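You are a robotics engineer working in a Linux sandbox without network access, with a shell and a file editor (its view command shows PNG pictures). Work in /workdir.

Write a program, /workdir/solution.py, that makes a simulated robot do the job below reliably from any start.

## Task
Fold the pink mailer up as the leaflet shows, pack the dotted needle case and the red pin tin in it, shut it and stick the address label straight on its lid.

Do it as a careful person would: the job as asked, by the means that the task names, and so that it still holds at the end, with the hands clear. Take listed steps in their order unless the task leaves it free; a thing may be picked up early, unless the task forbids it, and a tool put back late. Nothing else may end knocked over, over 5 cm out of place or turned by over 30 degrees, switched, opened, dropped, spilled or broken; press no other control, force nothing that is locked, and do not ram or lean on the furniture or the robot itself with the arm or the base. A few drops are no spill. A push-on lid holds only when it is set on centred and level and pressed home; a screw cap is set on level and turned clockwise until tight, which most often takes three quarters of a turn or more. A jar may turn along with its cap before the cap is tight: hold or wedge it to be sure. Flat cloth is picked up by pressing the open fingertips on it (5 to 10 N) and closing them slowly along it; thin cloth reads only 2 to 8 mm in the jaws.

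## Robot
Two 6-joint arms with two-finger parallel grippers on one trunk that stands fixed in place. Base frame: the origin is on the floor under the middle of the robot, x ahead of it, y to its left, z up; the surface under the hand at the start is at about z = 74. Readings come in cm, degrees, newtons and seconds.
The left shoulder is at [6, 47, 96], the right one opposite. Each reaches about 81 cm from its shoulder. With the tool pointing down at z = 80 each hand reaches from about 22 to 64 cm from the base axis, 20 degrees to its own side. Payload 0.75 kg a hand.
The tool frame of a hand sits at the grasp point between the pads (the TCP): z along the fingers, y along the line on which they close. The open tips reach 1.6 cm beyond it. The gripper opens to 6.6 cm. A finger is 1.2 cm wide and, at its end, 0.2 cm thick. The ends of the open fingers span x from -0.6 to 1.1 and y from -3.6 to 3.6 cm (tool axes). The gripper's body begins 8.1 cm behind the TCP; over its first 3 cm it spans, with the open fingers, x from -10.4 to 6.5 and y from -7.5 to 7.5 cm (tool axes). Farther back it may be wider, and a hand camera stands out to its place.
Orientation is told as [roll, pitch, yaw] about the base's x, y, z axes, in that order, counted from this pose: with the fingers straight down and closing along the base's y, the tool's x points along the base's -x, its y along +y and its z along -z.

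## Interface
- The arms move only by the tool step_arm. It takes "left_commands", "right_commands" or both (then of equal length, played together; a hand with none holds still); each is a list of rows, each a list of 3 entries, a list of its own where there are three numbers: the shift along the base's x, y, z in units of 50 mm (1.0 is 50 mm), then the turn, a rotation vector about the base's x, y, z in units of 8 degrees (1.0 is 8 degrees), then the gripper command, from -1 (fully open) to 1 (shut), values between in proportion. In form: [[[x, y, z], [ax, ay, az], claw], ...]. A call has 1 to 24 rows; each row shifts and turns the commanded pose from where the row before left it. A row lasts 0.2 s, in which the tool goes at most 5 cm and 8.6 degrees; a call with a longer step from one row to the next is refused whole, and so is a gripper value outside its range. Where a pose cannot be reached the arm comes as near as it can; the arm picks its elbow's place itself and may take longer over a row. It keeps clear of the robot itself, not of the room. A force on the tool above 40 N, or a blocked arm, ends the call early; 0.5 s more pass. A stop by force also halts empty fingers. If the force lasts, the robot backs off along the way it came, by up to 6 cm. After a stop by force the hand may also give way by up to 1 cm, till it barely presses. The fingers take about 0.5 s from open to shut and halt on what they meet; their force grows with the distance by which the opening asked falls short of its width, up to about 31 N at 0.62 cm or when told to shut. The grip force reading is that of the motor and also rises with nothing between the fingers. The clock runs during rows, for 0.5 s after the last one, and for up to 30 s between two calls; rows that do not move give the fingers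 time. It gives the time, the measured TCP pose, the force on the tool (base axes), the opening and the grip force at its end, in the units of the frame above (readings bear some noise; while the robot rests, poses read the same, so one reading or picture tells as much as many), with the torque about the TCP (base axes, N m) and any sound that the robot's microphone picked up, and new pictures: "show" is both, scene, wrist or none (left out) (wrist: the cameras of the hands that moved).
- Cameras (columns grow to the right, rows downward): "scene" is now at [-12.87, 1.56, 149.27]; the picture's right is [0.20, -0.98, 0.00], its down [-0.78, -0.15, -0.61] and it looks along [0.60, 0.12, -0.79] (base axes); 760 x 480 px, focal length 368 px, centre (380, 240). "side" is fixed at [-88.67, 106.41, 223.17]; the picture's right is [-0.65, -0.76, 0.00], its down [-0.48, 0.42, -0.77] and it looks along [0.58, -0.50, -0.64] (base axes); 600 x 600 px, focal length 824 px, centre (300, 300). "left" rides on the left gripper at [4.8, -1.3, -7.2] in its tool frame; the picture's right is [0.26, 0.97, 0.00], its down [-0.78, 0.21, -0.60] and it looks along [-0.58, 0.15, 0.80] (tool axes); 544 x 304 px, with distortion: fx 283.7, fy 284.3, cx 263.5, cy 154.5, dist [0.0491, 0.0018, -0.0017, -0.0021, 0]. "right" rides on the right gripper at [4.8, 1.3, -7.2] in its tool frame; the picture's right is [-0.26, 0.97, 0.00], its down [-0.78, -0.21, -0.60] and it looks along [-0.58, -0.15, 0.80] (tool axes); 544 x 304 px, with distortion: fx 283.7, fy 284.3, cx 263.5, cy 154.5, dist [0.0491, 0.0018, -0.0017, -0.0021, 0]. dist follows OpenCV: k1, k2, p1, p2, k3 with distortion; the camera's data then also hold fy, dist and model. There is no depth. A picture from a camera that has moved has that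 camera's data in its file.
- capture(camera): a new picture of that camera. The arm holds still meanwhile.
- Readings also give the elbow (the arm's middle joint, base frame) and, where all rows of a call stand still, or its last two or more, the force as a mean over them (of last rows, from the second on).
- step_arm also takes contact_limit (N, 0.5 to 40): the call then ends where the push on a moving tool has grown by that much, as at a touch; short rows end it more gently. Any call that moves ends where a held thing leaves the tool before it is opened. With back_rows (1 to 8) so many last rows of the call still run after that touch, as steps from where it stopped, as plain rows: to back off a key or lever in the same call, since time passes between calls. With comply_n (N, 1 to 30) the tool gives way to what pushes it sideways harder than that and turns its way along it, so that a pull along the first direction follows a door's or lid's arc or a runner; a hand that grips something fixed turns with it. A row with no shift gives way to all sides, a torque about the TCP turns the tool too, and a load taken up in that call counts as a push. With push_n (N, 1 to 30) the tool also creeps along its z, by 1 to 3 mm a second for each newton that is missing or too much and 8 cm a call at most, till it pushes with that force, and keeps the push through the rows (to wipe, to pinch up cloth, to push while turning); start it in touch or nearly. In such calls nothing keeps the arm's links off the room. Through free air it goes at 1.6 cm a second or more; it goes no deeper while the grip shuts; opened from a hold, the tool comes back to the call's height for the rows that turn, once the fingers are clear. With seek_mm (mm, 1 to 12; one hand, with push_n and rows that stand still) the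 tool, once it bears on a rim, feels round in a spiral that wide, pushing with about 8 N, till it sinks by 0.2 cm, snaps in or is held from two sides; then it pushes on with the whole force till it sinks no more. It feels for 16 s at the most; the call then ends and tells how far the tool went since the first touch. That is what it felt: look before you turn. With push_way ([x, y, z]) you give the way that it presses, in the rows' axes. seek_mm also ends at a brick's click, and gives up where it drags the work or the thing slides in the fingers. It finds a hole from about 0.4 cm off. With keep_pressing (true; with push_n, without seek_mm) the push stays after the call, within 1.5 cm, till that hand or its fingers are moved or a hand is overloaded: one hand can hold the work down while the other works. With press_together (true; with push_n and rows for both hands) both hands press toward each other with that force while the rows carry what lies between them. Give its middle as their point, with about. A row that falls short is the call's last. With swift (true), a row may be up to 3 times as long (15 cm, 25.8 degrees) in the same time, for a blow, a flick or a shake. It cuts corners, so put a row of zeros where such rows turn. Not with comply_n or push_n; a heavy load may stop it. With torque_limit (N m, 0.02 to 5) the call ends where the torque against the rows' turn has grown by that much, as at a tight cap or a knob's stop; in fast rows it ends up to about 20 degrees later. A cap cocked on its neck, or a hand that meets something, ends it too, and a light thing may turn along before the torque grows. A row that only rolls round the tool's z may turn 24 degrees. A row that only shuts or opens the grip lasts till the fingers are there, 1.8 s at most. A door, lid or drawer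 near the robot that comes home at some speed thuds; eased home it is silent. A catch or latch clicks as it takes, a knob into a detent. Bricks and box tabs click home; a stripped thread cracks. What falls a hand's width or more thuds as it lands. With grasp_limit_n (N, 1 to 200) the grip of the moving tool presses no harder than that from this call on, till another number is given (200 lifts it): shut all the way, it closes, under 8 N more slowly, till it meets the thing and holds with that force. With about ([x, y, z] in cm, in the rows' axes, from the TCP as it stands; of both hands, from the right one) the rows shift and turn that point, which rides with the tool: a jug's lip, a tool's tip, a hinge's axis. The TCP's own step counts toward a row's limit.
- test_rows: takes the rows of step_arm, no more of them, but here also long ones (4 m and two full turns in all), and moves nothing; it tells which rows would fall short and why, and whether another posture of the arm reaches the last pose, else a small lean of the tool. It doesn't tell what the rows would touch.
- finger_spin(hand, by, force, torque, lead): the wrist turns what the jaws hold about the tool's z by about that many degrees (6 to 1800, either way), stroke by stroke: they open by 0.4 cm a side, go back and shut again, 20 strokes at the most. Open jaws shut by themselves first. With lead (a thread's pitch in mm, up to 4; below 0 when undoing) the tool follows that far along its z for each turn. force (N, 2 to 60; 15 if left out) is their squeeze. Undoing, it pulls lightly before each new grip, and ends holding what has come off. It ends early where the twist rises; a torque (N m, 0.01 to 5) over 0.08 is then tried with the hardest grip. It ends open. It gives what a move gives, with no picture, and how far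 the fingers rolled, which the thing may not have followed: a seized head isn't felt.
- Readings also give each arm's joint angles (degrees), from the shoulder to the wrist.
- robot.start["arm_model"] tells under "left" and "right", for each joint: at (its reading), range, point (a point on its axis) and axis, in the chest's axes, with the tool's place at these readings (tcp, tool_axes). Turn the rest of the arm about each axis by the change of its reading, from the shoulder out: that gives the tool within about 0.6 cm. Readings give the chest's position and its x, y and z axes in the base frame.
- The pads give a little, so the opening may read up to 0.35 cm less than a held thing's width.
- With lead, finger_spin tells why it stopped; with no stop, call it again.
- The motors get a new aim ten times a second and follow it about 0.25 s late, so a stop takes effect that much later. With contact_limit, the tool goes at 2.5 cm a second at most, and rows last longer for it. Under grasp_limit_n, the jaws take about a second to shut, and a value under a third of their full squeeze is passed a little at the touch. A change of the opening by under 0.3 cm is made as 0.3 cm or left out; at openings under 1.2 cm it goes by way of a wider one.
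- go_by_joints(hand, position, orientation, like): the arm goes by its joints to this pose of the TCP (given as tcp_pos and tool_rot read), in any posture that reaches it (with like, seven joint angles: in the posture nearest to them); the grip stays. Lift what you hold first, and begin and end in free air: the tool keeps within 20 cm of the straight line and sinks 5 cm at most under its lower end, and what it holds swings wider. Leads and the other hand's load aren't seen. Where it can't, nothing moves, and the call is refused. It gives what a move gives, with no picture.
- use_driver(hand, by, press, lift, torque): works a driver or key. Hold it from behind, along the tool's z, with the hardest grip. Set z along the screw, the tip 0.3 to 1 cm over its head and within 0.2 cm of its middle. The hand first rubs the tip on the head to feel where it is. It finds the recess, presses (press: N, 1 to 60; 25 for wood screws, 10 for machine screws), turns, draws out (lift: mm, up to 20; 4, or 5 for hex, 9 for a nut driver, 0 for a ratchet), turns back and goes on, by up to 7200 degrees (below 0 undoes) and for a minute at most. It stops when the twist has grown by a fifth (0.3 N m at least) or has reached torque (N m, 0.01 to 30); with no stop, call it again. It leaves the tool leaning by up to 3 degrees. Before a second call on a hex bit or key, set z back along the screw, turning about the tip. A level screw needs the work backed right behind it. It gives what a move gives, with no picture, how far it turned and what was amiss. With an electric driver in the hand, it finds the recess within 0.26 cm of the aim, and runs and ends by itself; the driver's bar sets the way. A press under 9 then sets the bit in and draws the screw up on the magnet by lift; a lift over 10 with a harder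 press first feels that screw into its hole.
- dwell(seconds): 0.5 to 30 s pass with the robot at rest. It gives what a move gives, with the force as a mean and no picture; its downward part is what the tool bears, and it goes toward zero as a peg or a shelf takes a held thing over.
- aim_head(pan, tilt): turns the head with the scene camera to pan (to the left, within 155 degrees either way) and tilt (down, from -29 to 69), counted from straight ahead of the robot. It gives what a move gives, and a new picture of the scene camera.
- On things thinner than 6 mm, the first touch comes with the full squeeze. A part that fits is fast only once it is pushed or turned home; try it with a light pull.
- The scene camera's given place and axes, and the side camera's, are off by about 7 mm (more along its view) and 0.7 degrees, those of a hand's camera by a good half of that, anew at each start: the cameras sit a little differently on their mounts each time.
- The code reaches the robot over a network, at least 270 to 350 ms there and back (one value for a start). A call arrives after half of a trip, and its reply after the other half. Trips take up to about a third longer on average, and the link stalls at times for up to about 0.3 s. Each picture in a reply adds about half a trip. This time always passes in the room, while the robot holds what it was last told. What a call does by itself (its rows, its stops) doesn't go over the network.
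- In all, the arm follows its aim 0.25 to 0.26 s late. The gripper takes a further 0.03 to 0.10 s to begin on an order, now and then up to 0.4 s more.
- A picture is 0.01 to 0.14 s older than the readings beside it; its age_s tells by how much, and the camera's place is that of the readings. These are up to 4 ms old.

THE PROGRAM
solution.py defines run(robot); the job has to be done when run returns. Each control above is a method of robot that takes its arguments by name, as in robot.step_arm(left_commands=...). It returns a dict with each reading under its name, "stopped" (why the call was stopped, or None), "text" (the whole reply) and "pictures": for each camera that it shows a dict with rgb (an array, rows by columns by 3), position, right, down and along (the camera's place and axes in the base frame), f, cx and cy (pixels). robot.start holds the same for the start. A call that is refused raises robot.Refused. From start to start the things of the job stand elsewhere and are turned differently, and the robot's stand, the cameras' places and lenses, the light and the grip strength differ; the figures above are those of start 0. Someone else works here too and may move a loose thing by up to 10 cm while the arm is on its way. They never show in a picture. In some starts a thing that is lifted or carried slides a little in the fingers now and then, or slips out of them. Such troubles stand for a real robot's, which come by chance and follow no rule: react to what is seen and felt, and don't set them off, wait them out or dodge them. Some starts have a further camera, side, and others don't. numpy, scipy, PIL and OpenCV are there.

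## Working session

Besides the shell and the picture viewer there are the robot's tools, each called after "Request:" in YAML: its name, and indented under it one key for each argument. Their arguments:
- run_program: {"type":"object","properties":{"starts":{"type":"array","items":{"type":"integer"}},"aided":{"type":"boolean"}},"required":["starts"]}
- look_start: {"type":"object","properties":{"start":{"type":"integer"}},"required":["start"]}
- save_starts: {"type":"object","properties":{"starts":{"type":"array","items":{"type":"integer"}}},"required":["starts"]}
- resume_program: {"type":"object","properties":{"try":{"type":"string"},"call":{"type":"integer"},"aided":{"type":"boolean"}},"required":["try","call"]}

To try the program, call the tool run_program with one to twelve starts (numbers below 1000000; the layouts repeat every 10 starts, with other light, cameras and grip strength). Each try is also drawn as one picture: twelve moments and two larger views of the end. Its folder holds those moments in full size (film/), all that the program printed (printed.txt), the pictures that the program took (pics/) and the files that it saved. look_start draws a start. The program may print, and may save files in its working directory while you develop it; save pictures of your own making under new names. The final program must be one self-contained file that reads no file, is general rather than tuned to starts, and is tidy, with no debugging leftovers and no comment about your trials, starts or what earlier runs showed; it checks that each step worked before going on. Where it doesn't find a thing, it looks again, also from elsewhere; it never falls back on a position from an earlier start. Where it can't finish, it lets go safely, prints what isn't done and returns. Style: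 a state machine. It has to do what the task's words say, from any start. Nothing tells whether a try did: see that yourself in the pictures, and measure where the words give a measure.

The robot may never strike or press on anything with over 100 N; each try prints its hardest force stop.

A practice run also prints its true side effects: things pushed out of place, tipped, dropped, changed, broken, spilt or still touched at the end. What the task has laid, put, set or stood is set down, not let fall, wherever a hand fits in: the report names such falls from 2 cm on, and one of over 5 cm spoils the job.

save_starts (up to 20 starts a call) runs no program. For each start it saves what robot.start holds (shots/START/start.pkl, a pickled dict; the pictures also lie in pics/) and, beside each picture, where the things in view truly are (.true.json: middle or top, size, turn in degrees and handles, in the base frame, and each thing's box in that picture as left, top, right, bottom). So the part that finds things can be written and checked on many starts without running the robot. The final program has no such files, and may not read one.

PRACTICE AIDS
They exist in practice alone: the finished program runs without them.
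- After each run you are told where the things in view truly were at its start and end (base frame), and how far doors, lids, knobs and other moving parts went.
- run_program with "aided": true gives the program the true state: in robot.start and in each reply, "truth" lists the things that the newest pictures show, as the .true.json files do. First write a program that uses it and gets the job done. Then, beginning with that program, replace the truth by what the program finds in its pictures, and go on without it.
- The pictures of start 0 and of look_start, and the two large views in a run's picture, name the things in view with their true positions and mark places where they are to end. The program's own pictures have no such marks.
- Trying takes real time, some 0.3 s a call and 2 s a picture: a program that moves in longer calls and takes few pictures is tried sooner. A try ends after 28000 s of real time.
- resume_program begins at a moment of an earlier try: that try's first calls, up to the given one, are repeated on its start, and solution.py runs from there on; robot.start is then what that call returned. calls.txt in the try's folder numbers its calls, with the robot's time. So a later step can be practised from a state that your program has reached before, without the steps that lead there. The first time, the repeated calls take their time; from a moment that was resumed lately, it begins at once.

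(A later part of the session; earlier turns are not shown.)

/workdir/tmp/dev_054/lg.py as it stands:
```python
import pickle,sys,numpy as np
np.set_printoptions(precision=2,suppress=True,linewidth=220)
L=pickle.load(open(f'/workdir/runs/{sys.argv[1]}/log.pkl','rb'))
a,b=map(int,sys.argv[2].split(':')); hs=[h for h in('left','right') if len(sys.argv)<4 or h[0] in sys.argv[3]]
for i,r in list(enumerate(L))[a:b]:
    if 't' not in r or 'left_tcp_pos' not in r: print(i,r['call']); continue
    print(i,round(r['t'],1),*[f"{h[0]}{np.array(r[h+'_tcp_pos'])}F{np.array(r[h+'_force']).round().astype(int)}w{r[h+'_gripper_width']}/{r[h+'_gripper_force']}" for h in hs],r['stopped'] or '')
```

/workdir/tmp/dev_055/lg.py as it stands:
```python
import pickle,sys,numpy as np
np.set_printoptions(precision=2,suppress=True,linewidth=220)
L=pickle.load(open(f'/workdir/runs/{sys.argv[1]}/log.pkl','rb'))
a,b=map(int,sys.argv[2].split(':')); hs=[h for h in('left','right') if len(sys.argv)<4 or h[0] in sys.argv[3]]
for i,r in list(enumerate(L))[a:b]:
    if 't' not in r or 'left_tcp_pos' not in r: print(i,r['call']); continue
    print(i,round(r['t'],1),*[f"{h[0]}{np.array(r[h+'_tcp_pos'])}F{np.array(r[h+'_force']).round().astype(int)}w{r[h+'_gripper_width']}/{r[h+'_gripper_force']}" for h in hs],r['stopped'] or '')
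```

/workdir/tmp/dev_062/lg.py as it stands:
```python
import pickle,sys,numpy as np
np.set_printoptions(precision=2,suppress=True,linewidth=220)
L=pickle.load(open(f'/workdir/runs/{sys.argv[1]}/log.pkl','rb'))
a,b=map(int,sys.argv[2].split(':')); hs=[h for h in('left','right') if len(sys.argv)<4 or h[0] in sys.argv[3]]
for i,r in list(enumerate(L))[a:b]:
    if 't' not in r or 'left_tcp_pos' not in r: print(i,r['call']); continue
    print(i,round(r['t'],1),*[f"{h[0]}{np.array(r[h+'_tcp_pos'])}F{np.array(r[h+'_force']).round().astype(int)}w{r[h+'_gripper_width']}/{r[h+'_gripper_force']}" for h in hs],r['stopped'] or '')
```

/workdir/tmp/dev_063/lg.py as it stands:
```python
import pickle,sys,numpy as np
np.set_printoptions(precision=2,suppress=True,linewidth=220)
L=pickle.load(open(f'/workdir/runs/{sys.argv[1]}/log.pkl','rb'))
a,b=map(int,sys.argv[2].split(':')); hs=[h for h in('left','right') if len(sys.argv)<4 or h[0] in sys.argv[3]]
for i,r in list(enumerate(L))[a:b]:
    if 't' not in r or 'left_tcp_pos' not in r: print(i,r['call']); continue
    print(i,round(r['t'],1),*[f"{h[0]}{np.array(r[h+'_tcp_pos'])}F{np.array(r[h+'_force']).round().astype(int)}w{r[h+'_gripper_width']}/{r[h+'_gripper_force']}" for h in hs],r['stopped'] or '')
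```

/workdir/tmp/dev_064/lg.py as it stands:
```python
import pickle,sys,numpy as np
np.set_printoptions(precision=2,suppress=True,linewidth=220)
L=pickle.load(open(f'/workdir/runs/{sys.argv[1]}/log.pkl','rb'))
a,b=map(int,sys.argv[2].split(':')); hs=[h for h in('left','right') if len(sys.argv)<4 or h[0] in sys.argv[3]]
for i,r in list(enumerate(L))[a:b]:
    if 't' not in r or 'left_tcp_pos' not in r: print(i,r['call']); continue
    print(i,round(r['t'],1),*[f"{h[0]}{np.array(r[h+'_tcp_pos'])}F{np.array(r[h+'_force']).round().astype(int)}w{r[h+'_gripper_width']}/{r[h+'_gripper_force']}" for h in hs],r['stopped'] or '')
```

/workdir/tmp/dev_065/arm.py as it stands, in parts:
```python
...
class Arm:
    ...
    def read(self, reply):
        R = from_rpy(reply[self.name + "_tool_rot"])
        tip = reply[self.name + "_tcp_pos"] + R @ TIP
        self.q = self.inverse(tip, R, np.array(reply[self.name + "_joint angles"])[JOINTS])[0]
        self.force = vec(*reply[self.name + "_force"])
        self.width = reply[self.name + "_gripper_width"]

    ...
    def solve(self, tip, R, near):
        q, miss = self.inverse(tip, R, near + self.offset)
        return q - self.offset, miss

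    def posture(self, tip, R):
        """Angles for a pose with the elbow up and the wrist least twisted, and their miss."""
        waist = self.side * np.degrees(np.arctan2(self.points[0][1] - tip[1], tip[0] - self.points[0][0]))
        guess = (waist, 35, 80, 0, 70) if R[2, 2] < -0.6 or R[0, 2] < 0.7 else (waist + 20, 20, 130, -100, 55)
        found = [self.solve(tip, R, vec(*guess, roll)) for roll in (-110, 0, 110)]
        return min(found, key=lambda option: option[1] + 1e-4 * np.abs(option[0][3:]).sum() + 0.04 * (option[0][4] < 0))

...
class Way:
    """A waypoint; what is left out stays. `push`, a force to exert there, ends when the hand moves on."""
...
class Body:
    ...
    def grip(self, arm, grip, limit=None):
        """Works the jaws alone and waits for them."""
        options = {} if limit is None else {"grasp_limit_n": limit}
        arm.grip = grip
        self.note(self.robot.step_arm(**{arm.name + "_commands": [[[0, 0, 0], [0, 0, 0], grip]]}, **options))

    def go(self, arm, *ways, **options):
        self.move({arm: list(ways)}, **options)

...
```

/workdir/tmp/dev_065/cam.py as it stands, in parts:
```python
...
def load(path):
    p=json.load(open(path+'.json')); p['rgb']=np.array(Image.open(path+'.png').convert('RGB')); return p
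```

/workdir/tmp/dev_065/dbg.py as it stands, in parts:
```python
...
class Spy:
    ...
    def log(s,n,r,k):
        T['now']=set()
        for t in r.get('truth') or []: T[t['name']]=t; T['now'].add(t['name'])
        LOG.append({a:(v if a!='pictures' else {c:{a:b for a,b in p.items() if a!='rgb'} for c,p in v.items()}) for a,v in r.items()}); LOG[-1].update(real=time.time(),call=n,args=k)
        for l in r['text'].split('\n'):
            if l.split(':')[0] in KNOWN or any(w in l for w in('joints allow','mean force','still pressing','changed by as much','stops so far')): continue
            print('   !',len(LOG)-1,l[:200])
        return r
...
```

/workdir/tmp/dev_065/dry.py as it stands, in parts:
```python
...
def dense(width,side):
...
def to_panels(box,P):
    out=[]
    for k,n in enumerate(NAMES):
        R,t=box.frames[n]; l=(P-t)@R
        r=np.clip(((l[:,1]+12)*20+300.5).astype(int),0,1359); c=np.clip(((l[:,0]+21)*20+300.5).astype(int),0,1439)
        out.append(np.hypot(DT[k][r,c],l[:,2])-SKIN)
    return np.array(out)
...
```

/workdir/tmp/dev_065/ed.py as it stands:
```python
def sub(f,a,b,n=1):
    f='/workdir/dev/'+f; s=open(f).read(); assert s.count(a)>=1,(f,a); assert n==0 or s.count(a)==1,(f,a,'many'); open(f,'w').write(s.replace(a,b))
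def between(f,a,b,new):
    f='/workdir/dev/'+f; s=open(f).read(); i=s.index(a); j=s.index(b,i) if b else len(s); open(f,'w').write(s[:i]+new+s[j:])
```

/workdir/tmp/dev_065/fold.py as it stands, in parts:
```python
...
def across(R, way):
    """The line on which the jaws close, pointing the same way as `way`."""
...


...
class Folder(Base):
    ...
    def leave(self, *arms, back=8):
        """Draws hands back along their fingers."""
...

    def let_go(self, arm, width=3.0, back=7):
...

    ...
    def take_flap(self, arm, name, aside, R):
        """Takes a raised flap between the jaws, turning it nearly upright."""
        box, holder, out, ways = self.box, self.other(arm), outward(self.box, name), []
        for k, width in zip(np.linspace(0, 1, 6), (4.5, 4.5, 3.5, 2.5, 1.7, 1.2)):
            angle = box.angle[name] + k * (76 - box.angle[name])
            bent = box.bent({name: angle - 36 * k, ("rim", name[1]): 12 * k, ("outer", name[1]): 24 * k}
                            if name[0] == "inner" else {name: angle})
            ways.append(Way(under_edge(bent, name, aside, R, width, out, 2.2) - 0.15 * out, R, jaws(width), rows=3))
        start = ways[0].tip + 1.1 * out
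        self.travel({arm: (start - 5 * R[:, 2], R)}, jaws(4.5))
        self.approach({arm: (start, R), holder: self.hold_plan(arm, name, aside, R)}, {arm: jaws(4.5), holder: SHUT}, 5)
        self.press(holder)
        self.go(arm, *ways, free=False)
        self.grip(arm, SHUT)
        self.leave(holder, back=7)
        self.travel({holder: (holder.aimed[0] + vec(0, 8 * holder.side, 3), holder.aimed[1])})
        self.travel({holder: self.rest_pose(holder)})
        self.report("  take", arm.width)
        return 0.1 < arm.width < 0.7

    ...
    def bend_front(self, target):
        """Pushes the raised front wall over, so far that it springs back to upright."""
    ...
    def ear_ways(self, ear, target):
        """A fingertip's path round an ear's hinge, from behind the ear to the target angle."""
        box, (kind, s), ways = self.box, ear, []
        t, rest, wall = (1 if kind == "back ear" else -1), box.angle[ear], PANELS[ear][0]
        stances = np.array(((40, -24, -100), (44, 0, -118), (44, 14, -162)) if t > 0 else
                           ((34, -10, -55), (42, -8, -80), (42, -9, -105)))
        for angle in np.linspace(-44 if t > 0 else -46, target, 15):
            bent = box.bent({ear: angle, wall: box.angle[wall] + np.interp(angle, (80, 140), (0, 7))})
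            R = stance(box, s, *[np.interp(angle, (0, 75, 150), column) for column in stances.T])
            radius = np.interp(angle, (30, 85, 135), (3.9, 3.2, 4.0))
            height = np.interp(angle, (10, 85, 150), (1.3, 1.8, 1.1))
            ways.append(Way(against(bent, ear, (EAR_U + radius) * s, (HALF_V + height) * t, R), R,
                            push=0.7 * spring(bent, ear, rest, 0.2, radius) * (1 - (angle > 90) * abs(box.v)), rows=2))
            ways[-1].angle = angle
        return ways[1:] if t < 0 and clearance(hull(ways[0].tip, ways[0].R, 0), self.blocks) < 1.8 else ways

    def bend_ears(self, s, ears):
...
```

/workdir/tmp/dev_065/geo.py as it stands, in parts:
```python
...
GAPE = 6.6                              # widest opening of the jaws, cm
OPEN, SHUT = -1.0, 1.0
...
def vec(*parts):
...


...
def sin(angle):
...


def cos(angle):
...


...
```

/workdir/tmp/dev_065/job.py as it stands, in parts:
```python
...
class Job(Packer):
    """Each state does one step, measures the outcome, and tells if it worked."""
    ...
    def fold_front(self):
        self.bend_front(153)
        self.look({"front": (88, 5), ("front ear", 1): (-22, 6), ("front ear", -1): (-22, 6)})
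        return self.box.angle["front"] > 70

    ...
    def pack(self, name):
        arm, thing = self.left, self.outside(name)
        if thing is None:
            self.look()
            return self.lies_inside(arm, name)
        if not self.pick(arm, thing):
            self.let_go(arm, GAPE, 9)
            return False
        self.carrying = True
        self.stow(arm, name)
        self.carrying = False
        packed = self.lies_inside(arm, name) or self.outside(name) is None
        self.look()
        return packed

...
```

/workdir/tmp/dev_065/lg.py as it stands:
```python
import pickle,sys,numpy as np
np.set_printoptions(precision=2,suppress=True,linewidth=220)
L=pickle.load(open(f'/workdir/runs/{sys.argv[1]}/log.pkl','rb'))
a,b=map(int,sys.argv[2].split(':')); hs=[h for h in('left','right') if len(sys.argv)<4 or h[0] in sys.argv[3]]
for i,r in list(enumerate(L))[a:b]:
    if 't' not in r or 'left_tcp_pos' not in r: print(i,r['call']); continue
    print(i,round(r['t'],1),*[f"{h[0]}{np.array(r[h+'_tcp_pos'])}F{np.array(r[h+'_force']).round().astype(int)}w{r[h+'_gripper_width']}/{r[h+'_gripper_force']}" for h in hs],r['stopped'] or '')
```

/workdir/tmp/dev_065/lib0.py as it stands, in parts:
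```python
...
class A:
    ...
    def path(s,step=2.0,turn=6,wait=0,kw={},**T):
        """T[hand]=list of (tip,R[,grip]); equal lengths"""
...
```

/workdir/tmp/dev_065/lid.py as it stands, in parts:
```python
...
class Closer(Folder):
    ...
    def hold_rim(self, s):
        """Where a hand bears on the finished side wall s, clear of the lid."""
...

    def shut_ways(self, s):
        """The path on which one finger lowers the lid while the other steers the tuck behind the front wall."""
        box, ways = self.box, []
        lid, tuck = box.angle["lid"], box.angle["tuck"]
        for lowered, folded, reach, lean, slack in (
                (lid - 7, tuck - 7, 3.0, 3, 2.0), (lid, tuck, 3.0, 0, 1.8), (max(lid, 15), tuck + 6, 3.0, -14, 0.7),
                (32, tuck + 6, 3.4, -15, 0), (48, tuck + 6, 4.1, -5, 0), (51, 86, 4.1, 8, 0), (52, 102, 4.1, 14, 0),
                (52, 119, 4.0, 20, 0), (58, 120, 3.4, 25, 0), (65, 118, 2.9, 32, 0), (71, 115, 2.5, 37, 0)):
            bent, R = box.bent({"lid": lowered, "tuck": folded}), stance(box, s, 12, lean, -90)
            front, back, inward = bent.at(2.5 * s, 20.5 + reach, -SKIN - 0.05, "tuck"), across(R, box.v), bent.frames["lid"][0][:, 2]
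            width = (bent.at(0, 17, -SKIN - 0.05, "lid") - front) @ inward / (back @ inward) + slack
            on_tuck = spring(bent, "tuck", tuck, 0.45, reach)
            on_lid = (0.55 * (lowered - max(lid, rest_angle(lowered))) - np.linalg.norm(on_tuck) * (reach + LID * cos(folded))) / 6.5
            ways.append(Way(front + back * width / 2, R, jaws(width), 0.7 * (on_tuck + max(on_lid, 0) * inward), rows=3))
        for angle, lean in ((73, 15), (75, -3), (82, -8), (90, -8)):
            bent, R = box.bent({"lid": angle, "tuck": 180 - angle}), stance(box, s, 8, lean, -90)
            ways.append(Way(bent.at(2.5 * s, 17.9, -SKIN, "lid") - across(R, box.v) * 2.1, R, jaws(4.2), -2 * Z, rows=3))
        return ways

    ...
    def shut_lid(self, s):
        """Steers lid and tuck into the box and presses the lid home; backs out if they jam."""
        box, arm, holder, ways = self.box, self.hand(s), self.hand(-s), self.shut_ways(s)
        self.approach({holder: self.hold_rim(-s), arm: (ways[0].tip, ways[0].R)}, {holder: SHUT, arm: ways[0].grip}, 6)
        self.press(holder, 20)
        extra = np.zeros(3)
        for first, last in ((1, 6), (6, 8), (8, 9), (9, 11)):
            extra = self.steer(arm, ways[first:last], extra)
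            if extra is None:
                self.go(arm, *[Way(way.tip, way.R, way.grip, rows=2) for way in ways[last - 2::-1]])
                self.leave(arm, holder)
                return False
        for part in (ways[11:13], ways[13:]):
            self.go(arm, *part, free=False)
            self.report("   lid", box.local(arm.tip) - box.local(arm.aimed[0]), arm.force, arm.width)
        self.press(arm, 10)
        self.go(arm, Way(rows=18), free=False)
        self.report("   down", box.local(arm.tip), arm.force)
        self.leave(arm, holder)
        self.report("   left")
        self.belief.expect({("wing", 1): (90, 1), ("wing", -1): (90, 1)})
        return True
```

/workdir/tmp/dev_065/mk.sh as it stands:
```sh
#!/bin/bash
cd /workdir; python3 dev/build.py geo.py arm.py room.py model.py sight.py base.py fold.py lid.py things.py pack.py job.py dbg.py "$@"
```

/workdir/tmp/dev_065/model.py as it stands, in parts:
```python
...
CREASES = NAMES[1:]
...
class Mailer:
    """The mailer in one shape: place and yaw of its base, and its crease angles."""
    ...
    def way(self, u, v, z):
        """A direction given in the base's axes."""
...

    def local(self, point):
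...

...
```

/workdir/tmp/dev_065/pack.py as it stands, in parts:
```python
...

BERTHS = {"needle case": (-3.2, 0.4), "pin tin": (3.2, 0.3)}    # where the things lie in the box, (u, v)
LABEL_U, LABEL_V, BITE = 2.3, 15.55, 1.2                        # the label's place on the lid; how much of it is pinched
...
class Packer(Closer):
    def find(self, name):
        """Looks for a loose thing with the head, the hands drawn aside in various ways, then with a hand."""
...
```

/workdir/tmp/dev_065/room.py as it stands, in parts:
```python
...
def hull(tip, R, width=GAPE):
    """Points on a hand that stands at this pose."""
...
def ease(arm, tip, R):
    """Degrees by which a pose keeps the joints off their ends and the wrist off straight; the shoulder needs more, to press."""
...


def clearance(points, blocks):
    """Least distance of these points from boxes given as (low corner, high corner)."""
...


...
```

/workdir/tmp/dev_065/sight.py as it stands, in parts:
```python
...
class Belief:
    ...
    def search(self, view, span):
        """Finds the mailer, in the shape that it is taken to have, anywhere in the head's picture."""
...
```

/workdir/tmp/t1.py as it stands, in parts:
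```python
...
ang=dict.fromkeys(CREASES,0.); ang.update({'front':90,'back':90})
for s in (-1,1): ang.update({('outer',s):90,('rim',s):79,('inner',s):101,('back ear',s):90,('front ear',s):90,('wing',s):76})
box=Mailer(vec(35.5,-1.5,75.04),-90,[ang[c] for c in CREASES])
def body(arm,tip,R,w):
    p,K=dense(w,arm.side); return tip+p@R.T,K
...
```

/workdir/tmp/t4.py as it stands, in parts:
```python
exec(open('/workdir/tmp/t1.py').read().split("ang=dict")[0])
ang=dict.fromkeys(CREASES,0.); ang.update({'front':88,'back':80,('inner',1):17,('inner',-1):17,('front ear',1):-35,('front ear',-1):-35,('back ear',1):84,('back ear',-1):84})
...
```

```bash
cd /workdir; python3 - <<'E'
import pickle,numpy as np,re,bisect
for r in (52,53,55,56,57,59,60,65,67):
    L=pickle.load(open(f'/workdir/runs/065_start{r}/log.pkl','rb')); txt=open(f'/workdir/runs/065_start{r}/out.txt').read()
    st=[(int(n),s) for s,n in re.findall(r'## (.*) n (\d+)',txt)]
    n=int(re.search(r'## fold the left wing n (\d+)',txt).group(1)); e=int(re.search(r'## shut the lid n (\d+)',txt).group(1)); last=None; out=[]
    for i in range(n-2,e+4):
        T={t['name']:t for t in L[i].get('truth') or []}
        if 'pink mailer' in T and 'dotted needle case' in T:
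            m=T['pink mailer']; y=np.radians(m['yaw']); d=np.subtract(T['dotted needle case']['centre'],m['centre']); u=d[0]*np.cos(y)+d[1]*np.sin(y)
            k=bisect.bisect_left([a for a,_ in st],i)-1
            if last is None or abs(u-last)>0.12 or m['tilt']>1: out.append(f"{st[k][1].replace(' the','')}+{i-st[k][0]}:{u:.2f}/{m['tilt']}"); last=u
    print(r,*out,sep=' | ')
E
python3 dev/lg.py 065_start59 291:296; python3 - <<'E'
import pickle
L=pickle.load(open('/workdir/runs/065_start59/log.pkl','rb'))
for i in range(290,297): print(i,[(t['name'][-6:],t['centre'],t['yaw'],t['tilt']) for t in L[i].get('truth') or [] if t['name'] in('pink mailer','dotted needle case','red pin tin')])
E
```

```text
52 | pack pin tin+13:-3.80/0 | fold right wing+7:-3.91/2 | fold right wing+8:-3.91/2
53 | pack pin tin+13:-3.89/0
55 | pack pin tin+12:-3.56/0 | fold right wing+3:-3.76/0
56 | pack pin tin+13:-3.83/0 | fold left wing+3:-3.63/0
57 | pack pin tin+13:-3.60/0
59 | pack pin tin+12:-4.01/0 | fold right wing+5:-4.20/0 | square right wing+2:-4.60/0
60 | pack pin tin+12:-3.70/0
65 | pack pin tin+12:-3.65/0
67 | pack pin tin+12:-3.70/0
291 873.2 l[33.63 12.43 89.67]F[ 2 -2  0]w0.0/23.6 r[34.01 -6.14 95.7 ]F[ 2  2 -1]w2.98/0.0 
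292 877.5 l[33.98 16.22 87.34]F[-3  1  1]w6.6/0.1 r[ 33.75 -18.21  87.38]F[0 1 0]w6.58/0.1 
293 882.9 l[34.08  8.65 79.19]F[-2  2  2]w3.0/0.0 r[ 33.68 -18.26  87.28]F[0 0 0]w6.58/0.0 
294 884.1 l[34.12  8.54 79.23]F[-1  2  1]w0.85/33.2 r[ 33.66 -18.27  87.26]F[ 0 -1  0]w6.58/0.1 
295 885.4 l[34.21  8.41 79.2 ]F[-2  3 10]w0.85/33.0 r[ 33.65 -18.28  87.25]F[0 0 0]w6.58/0.0 
290 [('mailer', [35.7, -1.0, 75.1], -90.0, 0), ('e case', [36.5, 3.1, 76.0], -180.0, 0), ('in tin', [36.5, -3.6, 76.0], -169.0, 0)]
291 [('mailer', [35.7, -1.0, 75.0], -90.0, 0), ('e case', [36.5, 3.1, 76.0], -180.0, 0), ('in tin', [36.5, -3.6, 76.0], -169.0, 0)]
292 [('mailer', [35.7, -1.0, 75.0], -90.0, 0), ('e case', [36.5, 3.1, 76.0], -180.0, 0), ('in tin', [36.5, -3.6, 76.0], -169.0, 0)]
293 [('mailer', [35.7, -1.0, 75.0], -90.0, 0), ('e case', [36.5, 3.1, 76.0], -180.0, 0), ('in tin', [36.5, -3.6, 76.0], -169.0, 0)]
294 [('mailer', [35.6, -0.7, 75.0], -90.0, 0), ('e case', [36.4, 3.9, 76.0], -180.0, 0), ('in tin', [36.4, -3.5, 76.0], -170.0, 0)]
295 [('mailer', [35.7, -0.8, 75.0], -90.0, 0), ('e case', [36.5, 3.8, 76.0], -180.0, 0), ('in tin', [36.5, -3.6, 76.0], -170.0, 0)]
296 [('mailer', [35.7, -0.8, 75.0], -90.0, 0), ('e case', [36.5, 3.8, 76.0], -180.0, 0), ('in tin', [36.5, -3.6, 76.0], -170.0, 0)]
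```

```bash
cd /workdir; grep -B6 -A3 "^STOP" runs/065_start53/out.txt | cut -c1-170; echo; grep -B5 -A6 "^STOP" runs/065_start56/out.txt | cut -c1-170; grep -c STOP runs/065_start*/out.txt
```

```text
     n 68 t 214 [35.63  5.79 75.1 ] -89.7 {'front': 15, 'Ri': 9, 'Li': 20, 'Lbe': 44}
## place the mailer n 68 t 214
## lift the flaps n 68 t 214
  lift ('inner', 1) 32 0.0 | M[35.8, 5.6, 75.1]-90/0 FW=15 LBE=44 LIW=18 RIW=7
  glance 1.0 [-0.   -0.07 -0.  ] 0.1 | M[35.8, 5.6, 75.1]-90/0 FW=15 RIW=7
   ! 75 stopped in row 2 (right hand): the force on the tool passed its limit at 40 N (the readings are from after the stop); the commanded pose is now the measured one
STOP stopped in row 2 (right hand): the force on the tool passed its limit at 40 N (the readings are from after the stop); the commanded pose is now the measured one | M[
## place the mailer n 75 t 234
  guess 1.0 | M[35.8, 6.5, 75.0]-90/0 LBE=44 LIW=18 RIW=6
look 1.0 | M[35.8, 6.5, 75.0]-90/0 LBE=44 LIW=18 RIW=6

## fetch the label n 338 t 1012
  find label (array([ 37.11, -32.52,  82.45]), np.float64(-0.9), np.float64(0.04), np.float64(1.0)) | [36.6, -32.8, 82.4] uvz[29.83  4.42  7.5 ] yaw4/0 M[34.8, -2.7, 75.0
  inspect label (array([ 37.09, -32.96,  82.37]), np.float64(-0.9), np.float64(0.02), np.float64(1.0)) | [36.6, -32.8, 82.4] uvz[29.83  4.42  7.5 ] yaw4/0 M[34.8, -2.7, 7
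  near (array([ 37.7 , -32.85,  82.2 ]), np.float64(-0.3), np.float64(0.07), np.float64(1.0)) | [36.6, -32.8, 82.4] uvz[29.83  4.42  7.5 ] yaw4/0 M[34.8, -2.7, 75.0]-95
   ! 344 stopped in row 10 (right hand): the force on the tool passed its limit at 40 N (the readings are from after the stop); the commanded pose is now the measured one
STOP stopped in row 10 (right hand): the force on the tool passed its limit at 40 N (the readings are from after the stop); the commanded pose is now the measured one | [
## fetch the label n 344 t 1033
  guess 0.98 | [36.6, -32.8, 82.4] uvz[29.83  4.42  7.5 ] yaw4/1 M[34.8, -2.7, 75.0]-95
look 0.98 | M[34.8, -2.7, 75.0]-95/0 LBE=89 LFE=89 LIW=84 LLW=92 LOW=90 LWT=95 RFE=89 RIW=87 RLW=93 ROW=90 RWT=92
     n 347 t 1043 [35.34 -2.76 75.09] -94.7 {'front': 89, 'back': 92, 'lid': 85, 'tuck': 92, 'Ro': 89, 'Rr': 85, 'Ri': 108, 'Rfe': 90, 'Rbe': 90, 'Rw': 90, 'Lo': 93, 'Lr'
  find label (array([ 37.06, -32.58,  82.45]), np.float64(-2.1), np.float64(0.05), np.float64(1.0)) | [36.6, -32.8, 82.4] uvz[29.83  4.42  7.5 ] yaw4/1 M[34.8, -2.7, 75.0
  inspect label (array([ 37.14, -32.91,  82.49]), np.float64(-0.9), np.float64(0.03), np.float64(1.0)) | [36.6, -32.8, 82.4] uvz[29.83  4.42  7.5 ] yaw4/1 M[34.8, -2.7, 7
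runs/065_start52/out.txt:0
runs/065_start53/out.txt:1
runs/065_start54/out.txt:4
runs/065_start55/out.txt:0
runs/065_start56/out.txt:1
runs/065_start57/out.txt:0
runs/065_start58/out.txt:2
runs/065_start59/out.txt:1
runs/065_start60/out.txt:2
runs/065_start61/out.txt:4
runs/065_start65/out.txt:0
runs/065_start67/out.txt:0
```

```bash
cd /workdir; cp -r dev tmp/dev_065b 2>/dev/null; python3 - <<'E'
import sys; sys.path.insert(0,'dev')
from ed import *
sub('dev/lid.py','''        lid, tuck = box.angle["lid"], box.angle["tuck"]
        for lowered, folded, reach, lean, slack in (
                (lid - 7, tuck - 7, 3.0, 3, 2.0), (lid, tuck, 3.0, 0, 1.8), (max(lid, 15), tuck + 6, 3.0, -14, 0.7),
                (32, tuck + 6, 3.4, -15, 0), (48, tuck + 6, 4.1, -5, 0), (51, 86, 4.1, 8, 0), (52, 102, 4.1, 14, 0),
''','''        lid, tuck = box.angle["lid"], box.angle["tuck"]
        first = np.interp(lid, (-14, 28), (-36, -18))       # leaning back, the far finger gets behind the lid at once
        for lowered, folded, reach, lean, slack in (
                (lid - 3, tuck - 10, 2.3, first, 1.6), (lid, tuck + 16, 2.4, first, 0.7), (max(lid, 10), tuck + 18, 2.6, first / 2 - 9, 0.2),
                (32, tuck + 14, 3.0, -17, 0), (48, tuck + 12, 3.5, -6, 0), (51, 90, 3.7, 8, 0), (52, 104, 3.9, 14, 0),
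''')
sub('dev/lid.py','''                self.go(arm, *[Way(way.tip, way.R, way.grip, rows=2) for way in ways[last - 2::-1]])
                self.leave(arm, holder)
''','''                self.let_go(arm, GAPE, 9)
                self.leave(holder)
''')
sub('dev/lid.py','''        self.grip(arm, SHUT)
        self.go(arm, Way(push=-6 * Z, rows=2), free=False, leading=0)
''','''        self.grip(arm, SHUT, 7)         # slowly, as a jerk would shift what lies in the box
        self.go(arm, Way(push=-6 * Z, rows=3), free=False, leading=0, grasp_limit_n=200)
''')
sub('dev/pack.py','"needle case": (-3.2, 0.4), "pin tin": (3.2, 0.3)','"needle case": (-2.9, 0.4), "pin tin": (3.4, 0.3)')
sub('dev/fold.py','''        stances = np.array(((40, -24, -100), (44, 0, -118), (44, 14, -162)) if t > 0 else
                           ((34, -10, -55), (42, -8, -80), (42, -9, -105)))
        for angle in np.linspace(-44 if t > 0 else -46, target, 15):''','''        stances = np.array(((40, -24, -100), (40, -24, -100), (44, 0, -118), (44, 14, -162)) if t > 0 else
                           ((20, -14, -80), (28, -14, -75), (41, -9, -83), (42, -9, -105)))
        for angle in np.linspace(-44 if t > 0 else -53, target, 15):''')
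sub('dev/fold.py','np.interp(angle, (0, 75, 150), column)','np.interp(angle, (-53, 0, 75, 150), column)')
sub('dev/fold.py','''        return ways[1:] if t < 0 and clearance(hull(ways[0].tip, ways[0].R, 0), self.blocks) < 1.8 else ways
''','''        return ways
''')
sub('dev/job.py','self.bend_front(153)','self.bend_front(152)')
sub('dev/job.py','''{"front": (88, 5), ("front ear", 1): (-22, 6), ("front ear", -1): (-22, 6)}''','''{"front": (88, 5), ("front ear", 1): (-26, 8), ("front ear", -1): (-26, 8)}''')
E
dev/mk.sh; cat > tmp/t5.py <<'E'
exec(open('/workdir/tmp/t1.py').read().split("def body")[0].replace("('wing',s):76","('wing',s):93"))
def body(arm,tip,R,w):
    p,K=dense(w,arm.side); return tip+p@R.T,K
for x,y,lid in ((35.5,-1.5,-14),(38,1,-14),(34,-3.5,-14),(35.5,-1.5,5),(35.5,-1.5,25)):
    ang.update(lid=lid,tuck=62); j=object.__new__(Job); b=Mailer(vec(x,y,75.04),-90,[ang[c] for c in CREASES]); Job.box=property(lambda s:b)
    ways=j.shut_ways(1); hl,_=body(L,*j.hold_rim(-1),0); q=Rt.posture(ways[0].tip-6*ways[0].R[:,2],ways[0].R)[0]; print(x,y,lid,'start',q,ease(Rt,ways[0].tip-6*ways[0].R[:,2],ways[0].R))
    for w in ways[:8]:
        q,miss=Rt.solve(w.tip,w.R,q); width=(1-w.grip)/2*6.6; p,K=body(Rt,w.tip,w.R,width); s=w.shape; k=across(w.R,b.v)
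        g=(b.local(w.tip+k*width/2)-(0,5.15,5.46))[1:]; l=s.angle['lid']; d=to_panels(s,p[K!='tip'])
        if x==35.5: print(f"  L{l:.0f} T{s.angle['tuck']:.0f} w{width:.1f} back r={g@vec(-sin(l),cos(l)):.1f} n={g@vec(cos(l),sin(l)):.1f} q{q} m{miss:.1f} body{d.min():.1f} hands{cKDTree(hl).query(p)[0].min():.1f} push{w.push@b.R}")
E
sed -i "s/^exec(open('\/workdir\/tmp\/t1.py').read().split(\"def body\")\[0\]/exec(open('\/workdir\/tmp\/t1.py').read().split(\"def body\")[0]/" tmp/t5.py
sed -i '2i LAST=[None]; _bent=Mailer.bent; _way=Way.__init__\ndef bent(self,a): LAST[0]=_bent(self,a); return LAST[0]\ndef way(self,*a,**k): _way(self,*a,**k); self.shape=LAST[0]\nMailer.bent=bent; Way.__init__=way' tmp/t5.py; python3 tmp/t5.py
```

```text
35.5 -1.5 -14 start [ 45.   38.7  44.1   6.3  86.6 -45.2] 28.56232690707987
  L-21 T55 w4.8 back r=13.7 n=2.0 q[ 45.7  41.4  50.5   6.3  77.5 -45.5] m0.0 body1.6 hands10.7 push[0. 0. 0.]
  L-14 T62 w4.6 back r=12.6 n=1.9 q[ 46.2  40.   53.4   8.4  78.1 -45. ] m0.0 body2.0 hands10.0 push[0. 0. 0.]
  L15 T68 w4.0 back r=9.2 n=0.8 q[ 47.1  39.2  60.1  18.3  82.  -44.3] m0.0 body3.1 hands8.5 push[ 0.  -0.1 -0.6]
  L32 T68 w4.8 back r=7.8 n=0.2 q[ 49.   36.8  69.   19.4  76.  -44.5] m0.0 body2.4 hands7.5 push[-0.  -0.3 -0.8]
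  L48 T68 w6.5 back r=6.4 n=0.2 q[ 53.6  31.6  82.2  12.7  60.  -41.7] m0.0 body2.6 hands5.2 push[-0.  -0.5 -1.1]
  L51 T86 w5.8 back r=6.4 n=0.2 q[ 58.3  28.1  90.7  -0.6  46.9 -32.2] m0.0 body2.2 hands4.5 push[ 0.   1.2 -1.5]
  L52 T102 w5.4 back r=5.9 n=0.2 q[ 60.1  27.8  93.4  -9.1  42.  -25.5] m0.0 body2.0 hands3.8 push[ 0.   2.3 -1.9]
  L52 T119 w4.5 back r=5.8 n=0.2 q[ 61.9  27.7  95.5 -19.1  38.6 -17.1] m0.0 body1.6 hands3.4 push[-0.   3.1 -2.4]
38 1 -14 start [ 45.   55.6  12.7   6.4 100.8 -43.6] -9.032863000387579
34 -3.5 -14 start [ 44.6  31.4  56.8   6.5  81.3 -46.2] 35.87945681500945
35.5 -1.5 5 start [ 48.2  30.6  58.2   5.8  80.4 -42.6] 36.725018880544496
  L-2 T55 w4.5 back r=12.2 n=2.2 q[ 48.9  34.1  63.3   5.9  71.6 -42.8] m0.0 body2.1 hands9.1 push[0. 0. 0.]
  L5 T62 w4.6 back r=11.1 n=2.0 q[ 49.3  33.6  65.6   8.2  71.8 -42.7] m0.0 body2.6 hands8.8 push[0. 0. 0.]
  L15 T68 w4.0 back r=9.2 n=0.8 q[ 47.1  39.2  60.1  18.3  82.  -44.3] m0.0 body3.1 hands8.5 push[ 0.  -0.1 -0.6]
  L32 T68 w4.8 back r=7.8 n=0.2 q[ 49.   36.8  69.   19.4  76.  -44.5] m0.0 body2.4 hands7.5 push[-0.  -0.3 -0.8]
  L48 T68 w6.5 back r=6.4 n=0.2 q[ 53.6  31.6  82.2  12.7  60.  -41.7] m0.0 body2.6 hands5.2 push[-0.  -0.5 -1.1]
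  L51 T86 w5.8 back r=6.4 n=0.2 q[ 58.3  28.1  90.7  -0.6  46.9 -32.2] m0.0 body2.2 hands4.5 push[ 0.   1.2 -1.5]
  L52 T102 w5.4 back r=5.9 n=0.2 q[ 60.1  27.8  93.4  -9.1  42.  -25.5] m0.0 body2.0 hands3.8 push[ 0.   2.3 -1.9]
  L52 T119 w4.5 back r=5.8 n=0.2 q[ 61.9  27.7  95.5 -19.1  38.6 -17.1] m0.0 body1.6 hands3.4 push[-0.   3.1 -2.4]
35.5 -1.5 25 start [ 51.7  24.8  70.3   5.3  73.7 -39.6] 42.473898339281
  L18 T55 w4.6 back r=10.6 n=2.1 q[ 52.3  29.3  74.2   5.4  65.2 -39.8] m0.0 body2.7 hands8.5 push[0. 0. 0.]
  L25 T62 w4.8 back r=9.4 n=1.8 q[ 52.4  29.9  75.8   8.   65.1 -40.4] m0.0 body3.2 hands8.2 push[0. 0. 0.]
  L25 T68 w4.4 back r=8.4 n=0.7 q[ 48.3  37.4  65.5  18.5  78.2 -44.4] m0.0 body2.8 hands8.2 push[ 0.   0.  -0.6]
  L32 T68 w4.8 back r=7.8 n=0.2 q[ 49.   36.8  69.   19.4  76.  -44.5] m0.0 body2.4 hands7.5 push[ 0.   0.1 -0.5]
  L48 T68 w6.5 back r=6.4 n=0.2 q[ 53.6  31.6  82.2  12.7  60.  -41.7] m0.0 body2.6 hands5.2 push[ 0.  -0.3 -1. ]
  L51 T86 w5.8 back r=6.4 n=0.2 q[ 58.3  28.1  90.7  -0.6  46.9 -32.2] m0.0 body2.2 hands4.5 push[ 0.   1.2 -1.4]
  L52 T102 w5.4 back r=5.9 n=0.2 q[ 60.1  27.8  93.4  -9.1  42.  -25.5] m0.0 body2.0 hands3.8 push[ 0.   2.4 -1.8]
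  L52 T119 w4.5 back r=5.8 n=0.2 q[ 61.9  27.7  95.5 -19.1  38.6 -17.1] m0.0 body1.6 hands3.4 push[-0.   3.1 -2.4]Traceback (most recent call last):
  File "<stdin>", line 3, in <module>
  File "/workdir/dev/ed.py", line 2, in sub
    f='/workdir/dev/'+f; s=open(f).read(); assert s.count(a)>=1,(f,a); assert n==0 or s.count(a)==1,(f,a,'many'); open(f,'w').write(s.replace(a,b))
                           ~~~~^^^
FileNotFoundError: [Errno 2] No such file or directory: '/workdir/dev/dev/lid.py'
```

```bash
cd /workdir; python3 - <<'E'
import sys; sys.path.insert(0,'dev')
from ed import *
sub('lid.py','''                (lid - 7, tuck - 7, 3.0, 3, 2.0), (lid, tuck, 3.0, 0, 1.8), (max(lid, 15), tuck + 6, 3.0, -14, 0.7),
                (32, tuck + 6, 3.4, -15, 0), (48, tuck + 6, 4.1, -5, 0), (51, 86, 4.1, 8, 0), (52, 102, 4.1, 14, 0),
                (52, 119, 4.0, 20, 0), (58, 120, 3.4, 25, 0), (65, 118, 2.9, 32, 0), (71, 115, 2.5, 37, 0)):
''','''                (lid - 1, tuck - 19, 2.7, 3, 2.0), (lid + 4, tuck + 12, 2.8, 0, 1.9), (max(lid + 5, 15), tuck + 22, 2.9, -14, 1.0),
                (33, tuck + 20, 3.0, -15, 0.3), (46, tuck + 18, 3.2, -5, 0), (49, 92, 3.3, 8, 0), (50, 105, 3.3, 14, 0),
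                (51, 119, 3.3, 20, 0), (58, 120, 3.1, 25, 0), (65, 118, 2.8, 32, 0), (71, 115, 2.5, 37, 0)):
''')
sub('lid.py','''0.7 * (on_tuck + max(on_lid, 0) * inward), rows=3))''','''0.7 * (on_tuck + max(on_lid, 0) * inward), rows=4))''')
sub('lid.py','''                self.go(arm, *[Way(way.tip, way.R, way.grip, rows=2) for way in ways[last - 2::-1]])
                self.leave(arm, holder)
''','''                self.let_go(arm, GAPE, 9)
                self.leave(holder)
''')
sub('lid.py','''        self.grip(arm, SHUT)
        self.go(arm, Way(push=-6 * Z, rows=2), free=False, leading=0)
''','''        self.grip(arm, SHUT, 7)         # slowly, as a jerk would shift what lies in the box
        self.go(arm, Way(push=-6 * Z, rows=3), free=False, leading=0, grasp_limit_n=200)
''')
sub('pack.py','"needle case": (-3.2, 0.4), "pin tin": (3.2, 0.3)','"needle case": (-2.9, 0.4), "pin tin": (3.4, 0.3)')
sub('fold.py','''        stances = np.array(((40, -24, -100), (44, 0, -118), (44, 14, -162)) if t > 0 else
                           ((34, -10, -55), (42, -8, -80), (42, -9, -105)))
        for angle in np.linspace(-44 if t > 0 else -46, target, 15):''','''        stances = np.array(((40, -24, -100), (40, -24, -100), (44, 0, -118), (44, 14, -162)) if t > 0 else
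                           ((20, -14, -80), (28, -14, -75), (41, -9, -83), (42, -9, -105)))
        for angle in np.linspace(-44 if t > 0 else -53, target, 15):''')
sub('fold.py','np.interp(angle, (0, 75, 150), column)','np.interp(angle, (-53, 0, 75, 150), column)')
sub('fold.py','''        return ways[1:] if t < 0 and clearance(hull(ways[0].tip, ways[0].R, 0), self.blocks) < 1.8 else ways
''','''        return ways
''')
sub('job.py','self.bend_front(153)','self.bend_front(152)')
sub('job.py','''{"front": (88, 5), ("front ear", 1): (-22, 6), ("front ear", -1): (-22, 6)}''','''{"front": (88, 5), ("front ear", 1): (-26, 8), ("front ear", -1): (-26, 8)}''')
E
dev/mk.sh; sed -i 's/ways\[:8\]/ways[:11]/; s/if x==35.5:/if x==35.5 and lid!=5:/' tmp/t5.py; python3 tmp/t5.py; python3 dev/lg.py 065_start56 342:346 r; python3 dev/lg.py 065_start53 71:77 r; python3 - <<'E'
import pickle
for r,a,b in ((56,343,345),(53,72,76)):
    L=pickle.load(open(f'/workdir/runs/065_start{r}/log.pkl','rb'))
    for k in range(a,b): print(r,k,{x:len(y) if isinstance(y,list) else y for x,y in L[k]['args'].items()})
E
```

```text
35.5 -1.5 -14 start [ 45.7  36.6  47.5   6.2  85.3 -44.6] 30.706632259980978
  L-15 T43 w4.0 back r=13.2 n=2.1 q[ 46.4  39.4  53.7   6.2  76.2 -44.9] m0.0 body1.2 hands10.5 push[0. 0. 0.]
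  L-10 T74 w4.8 back r=11.7 n=2.1 q[ 46.9  38.4  57.4   8.4  75.6 -44.6] m0.0 body2.5 hands9.4 push[ 0.  -0.6 -1.2]
  L15 T84 w4.5 back r=8.2 n=1.1 q[ 46.9  40.   60.3  18.3  81.1 -44.8] m0.0 body2.7 hands8.4 push[ 0.   0.4 -2.4]
  L33 T82 w5.0 back r=6.8 n=0.4 q[ 48.6  38.   68.4  19.5  75.5 -45.2] m0.0 body2.5 hands6.9 push[ 0.   0.9 -1.9]
  L46 T80 w5.3 back r=6.5 n=0.2 q[ 53.   32.2  80.8  12.7  61.  -42.2] m0.0 body2.5 hands5.4 push[-0.   0.9 -1.5]
  L49 T92 w4.6 back r=6.9 n=0.2 q[ 58.   27.8  89.9  -0.5  48.1 -32.6] m0.0 body2.1 hands4.9 push[ 0.   2.1 -2. ]
  L50 T105 w4.2 back r=6.7 n=0.2 q[ 60.1  27.1  92.9  -8.8  43.2 -25.9] m0.0 body1.9 hands4.3 push[ 0.   3.  -2.6]
  L51 T119 w3.7 back r=6.5 n=0.2 q[ 62.1  26.8  95.5 -18.8  39.6 -17.3] m0.0 body1.7 hands3.9 push[-0.   3.6 -3.2]
  L58 T120 w3.5 back r=6.6 n=0.2 q[ 64.6  27.1  98.3 -29.3  36.9  -6.9] m0.0 body1.5 hands3.4 push[ 0.   4.  -3.2]
  L65 T118 w3.3 back r=7.0 n=0.2 q[ 68.2  27.8 101.4 -44.9  36.4   8.8] m0.0 body1.6 hands3.5 push[ 0.   4.7 -3.1]
  L71 T115 w3.1 back r=7.3 n=0.2 q[ 70.9  29.1 103.1 -55.6  37.8  20. ] m0.0 body1.8 hands4.3 push[ 0.   5.4 -3. ]
38 1 -14 start [ 45.7  55.2  12.7   6.3 101.3 -42.9] -2.688616506240159
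34 -3.5 -14 start [ 45.3  29.7  59.3   6.3  80.4 -45.5] 37.60805182660144
35.5 -1.5 5 start [ 49.   29.   60.8   5.7  79.2 -41.9] 38.25950641897728
35.5 -1.5 25 start [ 52.5  23.7  72.4   5.1  72.6 -38.9] 43.56654309750397
  L24 T43 w4.0 back r=10.6 n=2.1 q[ 53.1  28.4  76.3   5.3  64.1 -39.1] m0.0 body2.5 hands8.4 push[0. 0. 0.]
  L29 T74 w5.1 back r=8.4 n=1.9 q[ 52.6  30.2  77.4   8.1  63.1 -40.5] m0.0 body3.2 hands8.0 push[-0.   0.3 -1.3]
  L30 T84 w5.2 back r=6.7 n=0.9 q[ 48.3  38.1  67.3  18.7  75.8 -45.1] m0.0 body2.6 hands7.3 push[ 0.   1.  -2.2]
  L33 T82 w5.0 back r=6.8 n=0.4 q[ 48.6  38.   68.4  19.5  75.5 -45.2] m0.0 body2.5 hands6.9 push[ 0.   0.9 -1.9]
  L46 T80 w5.3 back r=6.5 n=0.2 q[ 53.   32.2  80.8  12.7  61.  -42.2] m0.0 body2.5 hands5.4 push[-0.   1.  -1.4]
  L49 T92 w4.6 back r=6.9 n=0.2 q[ 58.   27.8  89.9  -0.5  48.1 -32.6] m0.0 body2.1 hands4.9 push[ 0.   2.1 -1.9]
  L50 T105 w4.2 back r=6.7 n=0.2 q[ 60.1  27.1  92.9  -8.8  43.2 -25.9] m0.0 body1.9 hands4.3 push[ 0.   3.1 -2.5]
  L51 T119 w3.7 back r=6.5 n=0.2 q[ 62.1  26.8  95.5 -18.8  39.6 -17.3] m0.0 body1.7 hands3.9 push[-0.   3.6 -3.1]
  L58 T120 w3.5 back r=6.6 n=0.2 q[ 64.6  27.1  98.3 -29.3  36.9  -6.9] m0.0 body1.5 hands3.4 push[ 0.   4.  -3.2]
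  L65 T118 w3.3 back r=7.0 n=0.2 q[ 68.2  27.8 101.4 -44.9  36.4   8.8] m0.0 body1.6 hands3.5 push[ 0.   4.7 -3.1]
  L71 T115 w3.1 back r=7.3 n=0.2 q[ 70.9  29.1 103.1 -55.6  37.8  20. ] m0.0 body1.8 hands4.3 push[ 0.   5.4 -3. ]
342 1026.7 r[ 33.57 -33.02  89.49]F[0 0 1]w6.59/0.1 
343 1028.7 r[ 31.76 -32.75  84.31]F[0 0 1]w3.59/0.1 
344 1032.6 r[ 34.16 -32.43  83.79]F[0 1 3]w0.0/28.9 stopped in row 10 (right hand): the force on the tool passed its limit at 40 N (the readings are from after the stop); the commanded pose is now the measured one
345 1035.0 r[ 34.17 -32.43  83.8 ]F[0 0 1]w0.0/28.5 
71 224.2 r[ 35.64 -11.56  82.36]F[-2 -2  1]w6.54/0.1 
72 226.5 r[ 36.14 -11.96  77.97]F[0 0 1]w6.54/0.1 
73 230.7 r[ 36.28 -10.59  76.75]F[-3 -5  5]w6.59/1.7 
74 232.5 r[ 36.32 -10.53  76.66]F[-2 -6 15]w6.6/1.5 
75 234.2 r[ 36.29 -10.48  76.66]F[1 0 0]w6.54/0.4 stopped in row 2 (right hand): the force on the tool passed its limit at 40 N (the readings are from after the stop); the commanded pose is now the measured one
76 236.7 r[ 36.29 -10.48  76.67]F[-1  1  1]w6.54/0.6 
56 343 {'right_commands': 6, 'show': 'wrist'}
56 344 {'right_commands': 14}
53 72 {'right_commands': 5, 'grasp_limit_n': 200}
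53 73 {'right_commands': 16, 'push_n': 3, 'push_way': 3}
53 74 {'right_commands': 4}
53 75 {'right_commands': 2}
```

```bash
cd /workdir; python3 - <<'E'
import re,glob,numpy as np
for f in sorted(glob.glob('runs/06[45]_start*/out.txt')):
    t=open(f).read(); k=t.find('## fetch the label')
    if k<0: continue
    t=t[k:]; g=lambda p:[np.array(eval('['+x+']')) for x in re.findall(p+r' \(array\(\[(.*?)\]\)',t)]
    tr=np.array(eval(re.search(r'\| (?:old )?(\[.*?\])',t).group(1)))
    pin=re.findall(r'pinched (\S+) (\[.*?\])',t); ch=re.findall(r'in hand \(array\(\[(.*?)\]',t); nr=re.findall(r'near .*?\]\), np.float64\((.*?)\), np.float64\((.*?)\), np.float64\((.*?)\)',t)
    print(f[14:16],np.round(g('inspect label')[0]-tr,2),np.round(g('near')[0]-tr,2) if g('near') else None,nr[:1],pin,ch)
E
```

```text
41 [ 0.22  0.11 -0.34] [ 1.06  0.41 -0.52] [('4.3', '0.07', '0.92')] [('0.0', '[-9.  -3.2 16.5]')] [' 1.8 , -0.37, -0.14']
42 [ 0.14 -0.57 -0.26] [ 0.73 -0.34 -0.49] [('-1.9', '0.06', '1.0')] [('0.0', '[-8.  -6.1 17.1]')] [' 1.73, -0.45, -0.12']
43 [ 0.16  0.13 -0.07] [ 0.64  0.31 -0.3 ] [('1.6', '0.07', '1.0')] [('0.0', '[-7.2 -5.2 12.4]')] [' 1.89, -0.33, -0.13']
48 [0.37 0.36 0.11] [ 1.11  0.65 -0.33] [('1.1', '0.07', '1.0')] [('0.02', '[-4.3 -2.4 13.7]')] [' 2.03, -0.16, -0.13']
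49 [-0.03  0.15  0.  ] [ 0.83  0.32 -0.45] [('-1.1', '0.07', '0.94')] [('0.0', '[-7.7 -2.2 15.1]')] [' 1.87, -0.29, -0.13']
51 [ 0.28  0.08 -0.3 ] [ 1.12  0.46 -0.67] [('4.5', '0.07', '0.94')] [('0.0', '[-0.3  0.7  9.3]')] [' 1.59, -0.68, -0.2 ']
52 [ 0.09 -0.59 -0.15] [ 0.74 -0.41 -0.38] [('-2.4', '0.05', '0.75')] [('0.0', '[-5.3 -4.6 10.2]')] [' 1.55, -0.58,  0.07']
53 [0.15 0.09 0.08] [ 0.76  0.38 -0.38] [('1.6', '0.06', '1.0')] [('0.02', '[-7.7 -5.7 16.1]')] [' 1.84, -0.38, -0.09']
55 [ 0.08  0.12 -0.06] [ 0.48  0.04 -0.16] [('1.0', '0.07', '1.0')] [('0.02', '[-5.9 -1.9 14.5]')] [' 2.2 , -0.17,  0.01']
56 [ 0.49 -0.16 -0.03] [ 1.1  -0.05 -0.2 ] [('-0.3', '0.07', '1.0')] [('0.04', '[-10.1  -2.8  15.5]')] [' 1.56, -0.71, -0.23']
57 [ 0.16 -0.35 -0.02] [ 0.72 -0.15 -0.42] [('-0.4', '0.07', '1.0')] [('0.0', '[-3.6 -1.9 11.8]')] [' 1.97, -0.31, -0.19']
59 [-0.06  0.25 -0.13] [ 0.53  0.3  -0.42] [('-0.3', '0.07', '0.89')] [('0.01', '[-9.7 -3.5 15.8]')] [' 2.01, -0.16,  0.07']
60 [-0.06  0.42 -0.18] [ 0.77  0.54 -0.37] [('0.4', '0.06', '0.92')] [('0.0', '[-6.7 -2.4 16.2]')] [' 1.83, -0.34, -0.4 ']
65 [-0.06  0.02  0.36] [ 0.37  0.19 -0.14] [('0.5', '0.05', '0.78')] [('0.03', '[-5.5 -1.3 12.8]')] [' 2.13, -0.35,  0.05']
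67 [ 0.44 -0.07 -0.38] [ 1.26  0.02 -0.55] [('-0.4', '0.07', '0.94')] [('0.0', '[-6.3 -3.3 13.7]')] [' 1.75, -0.31, -0.04']
```

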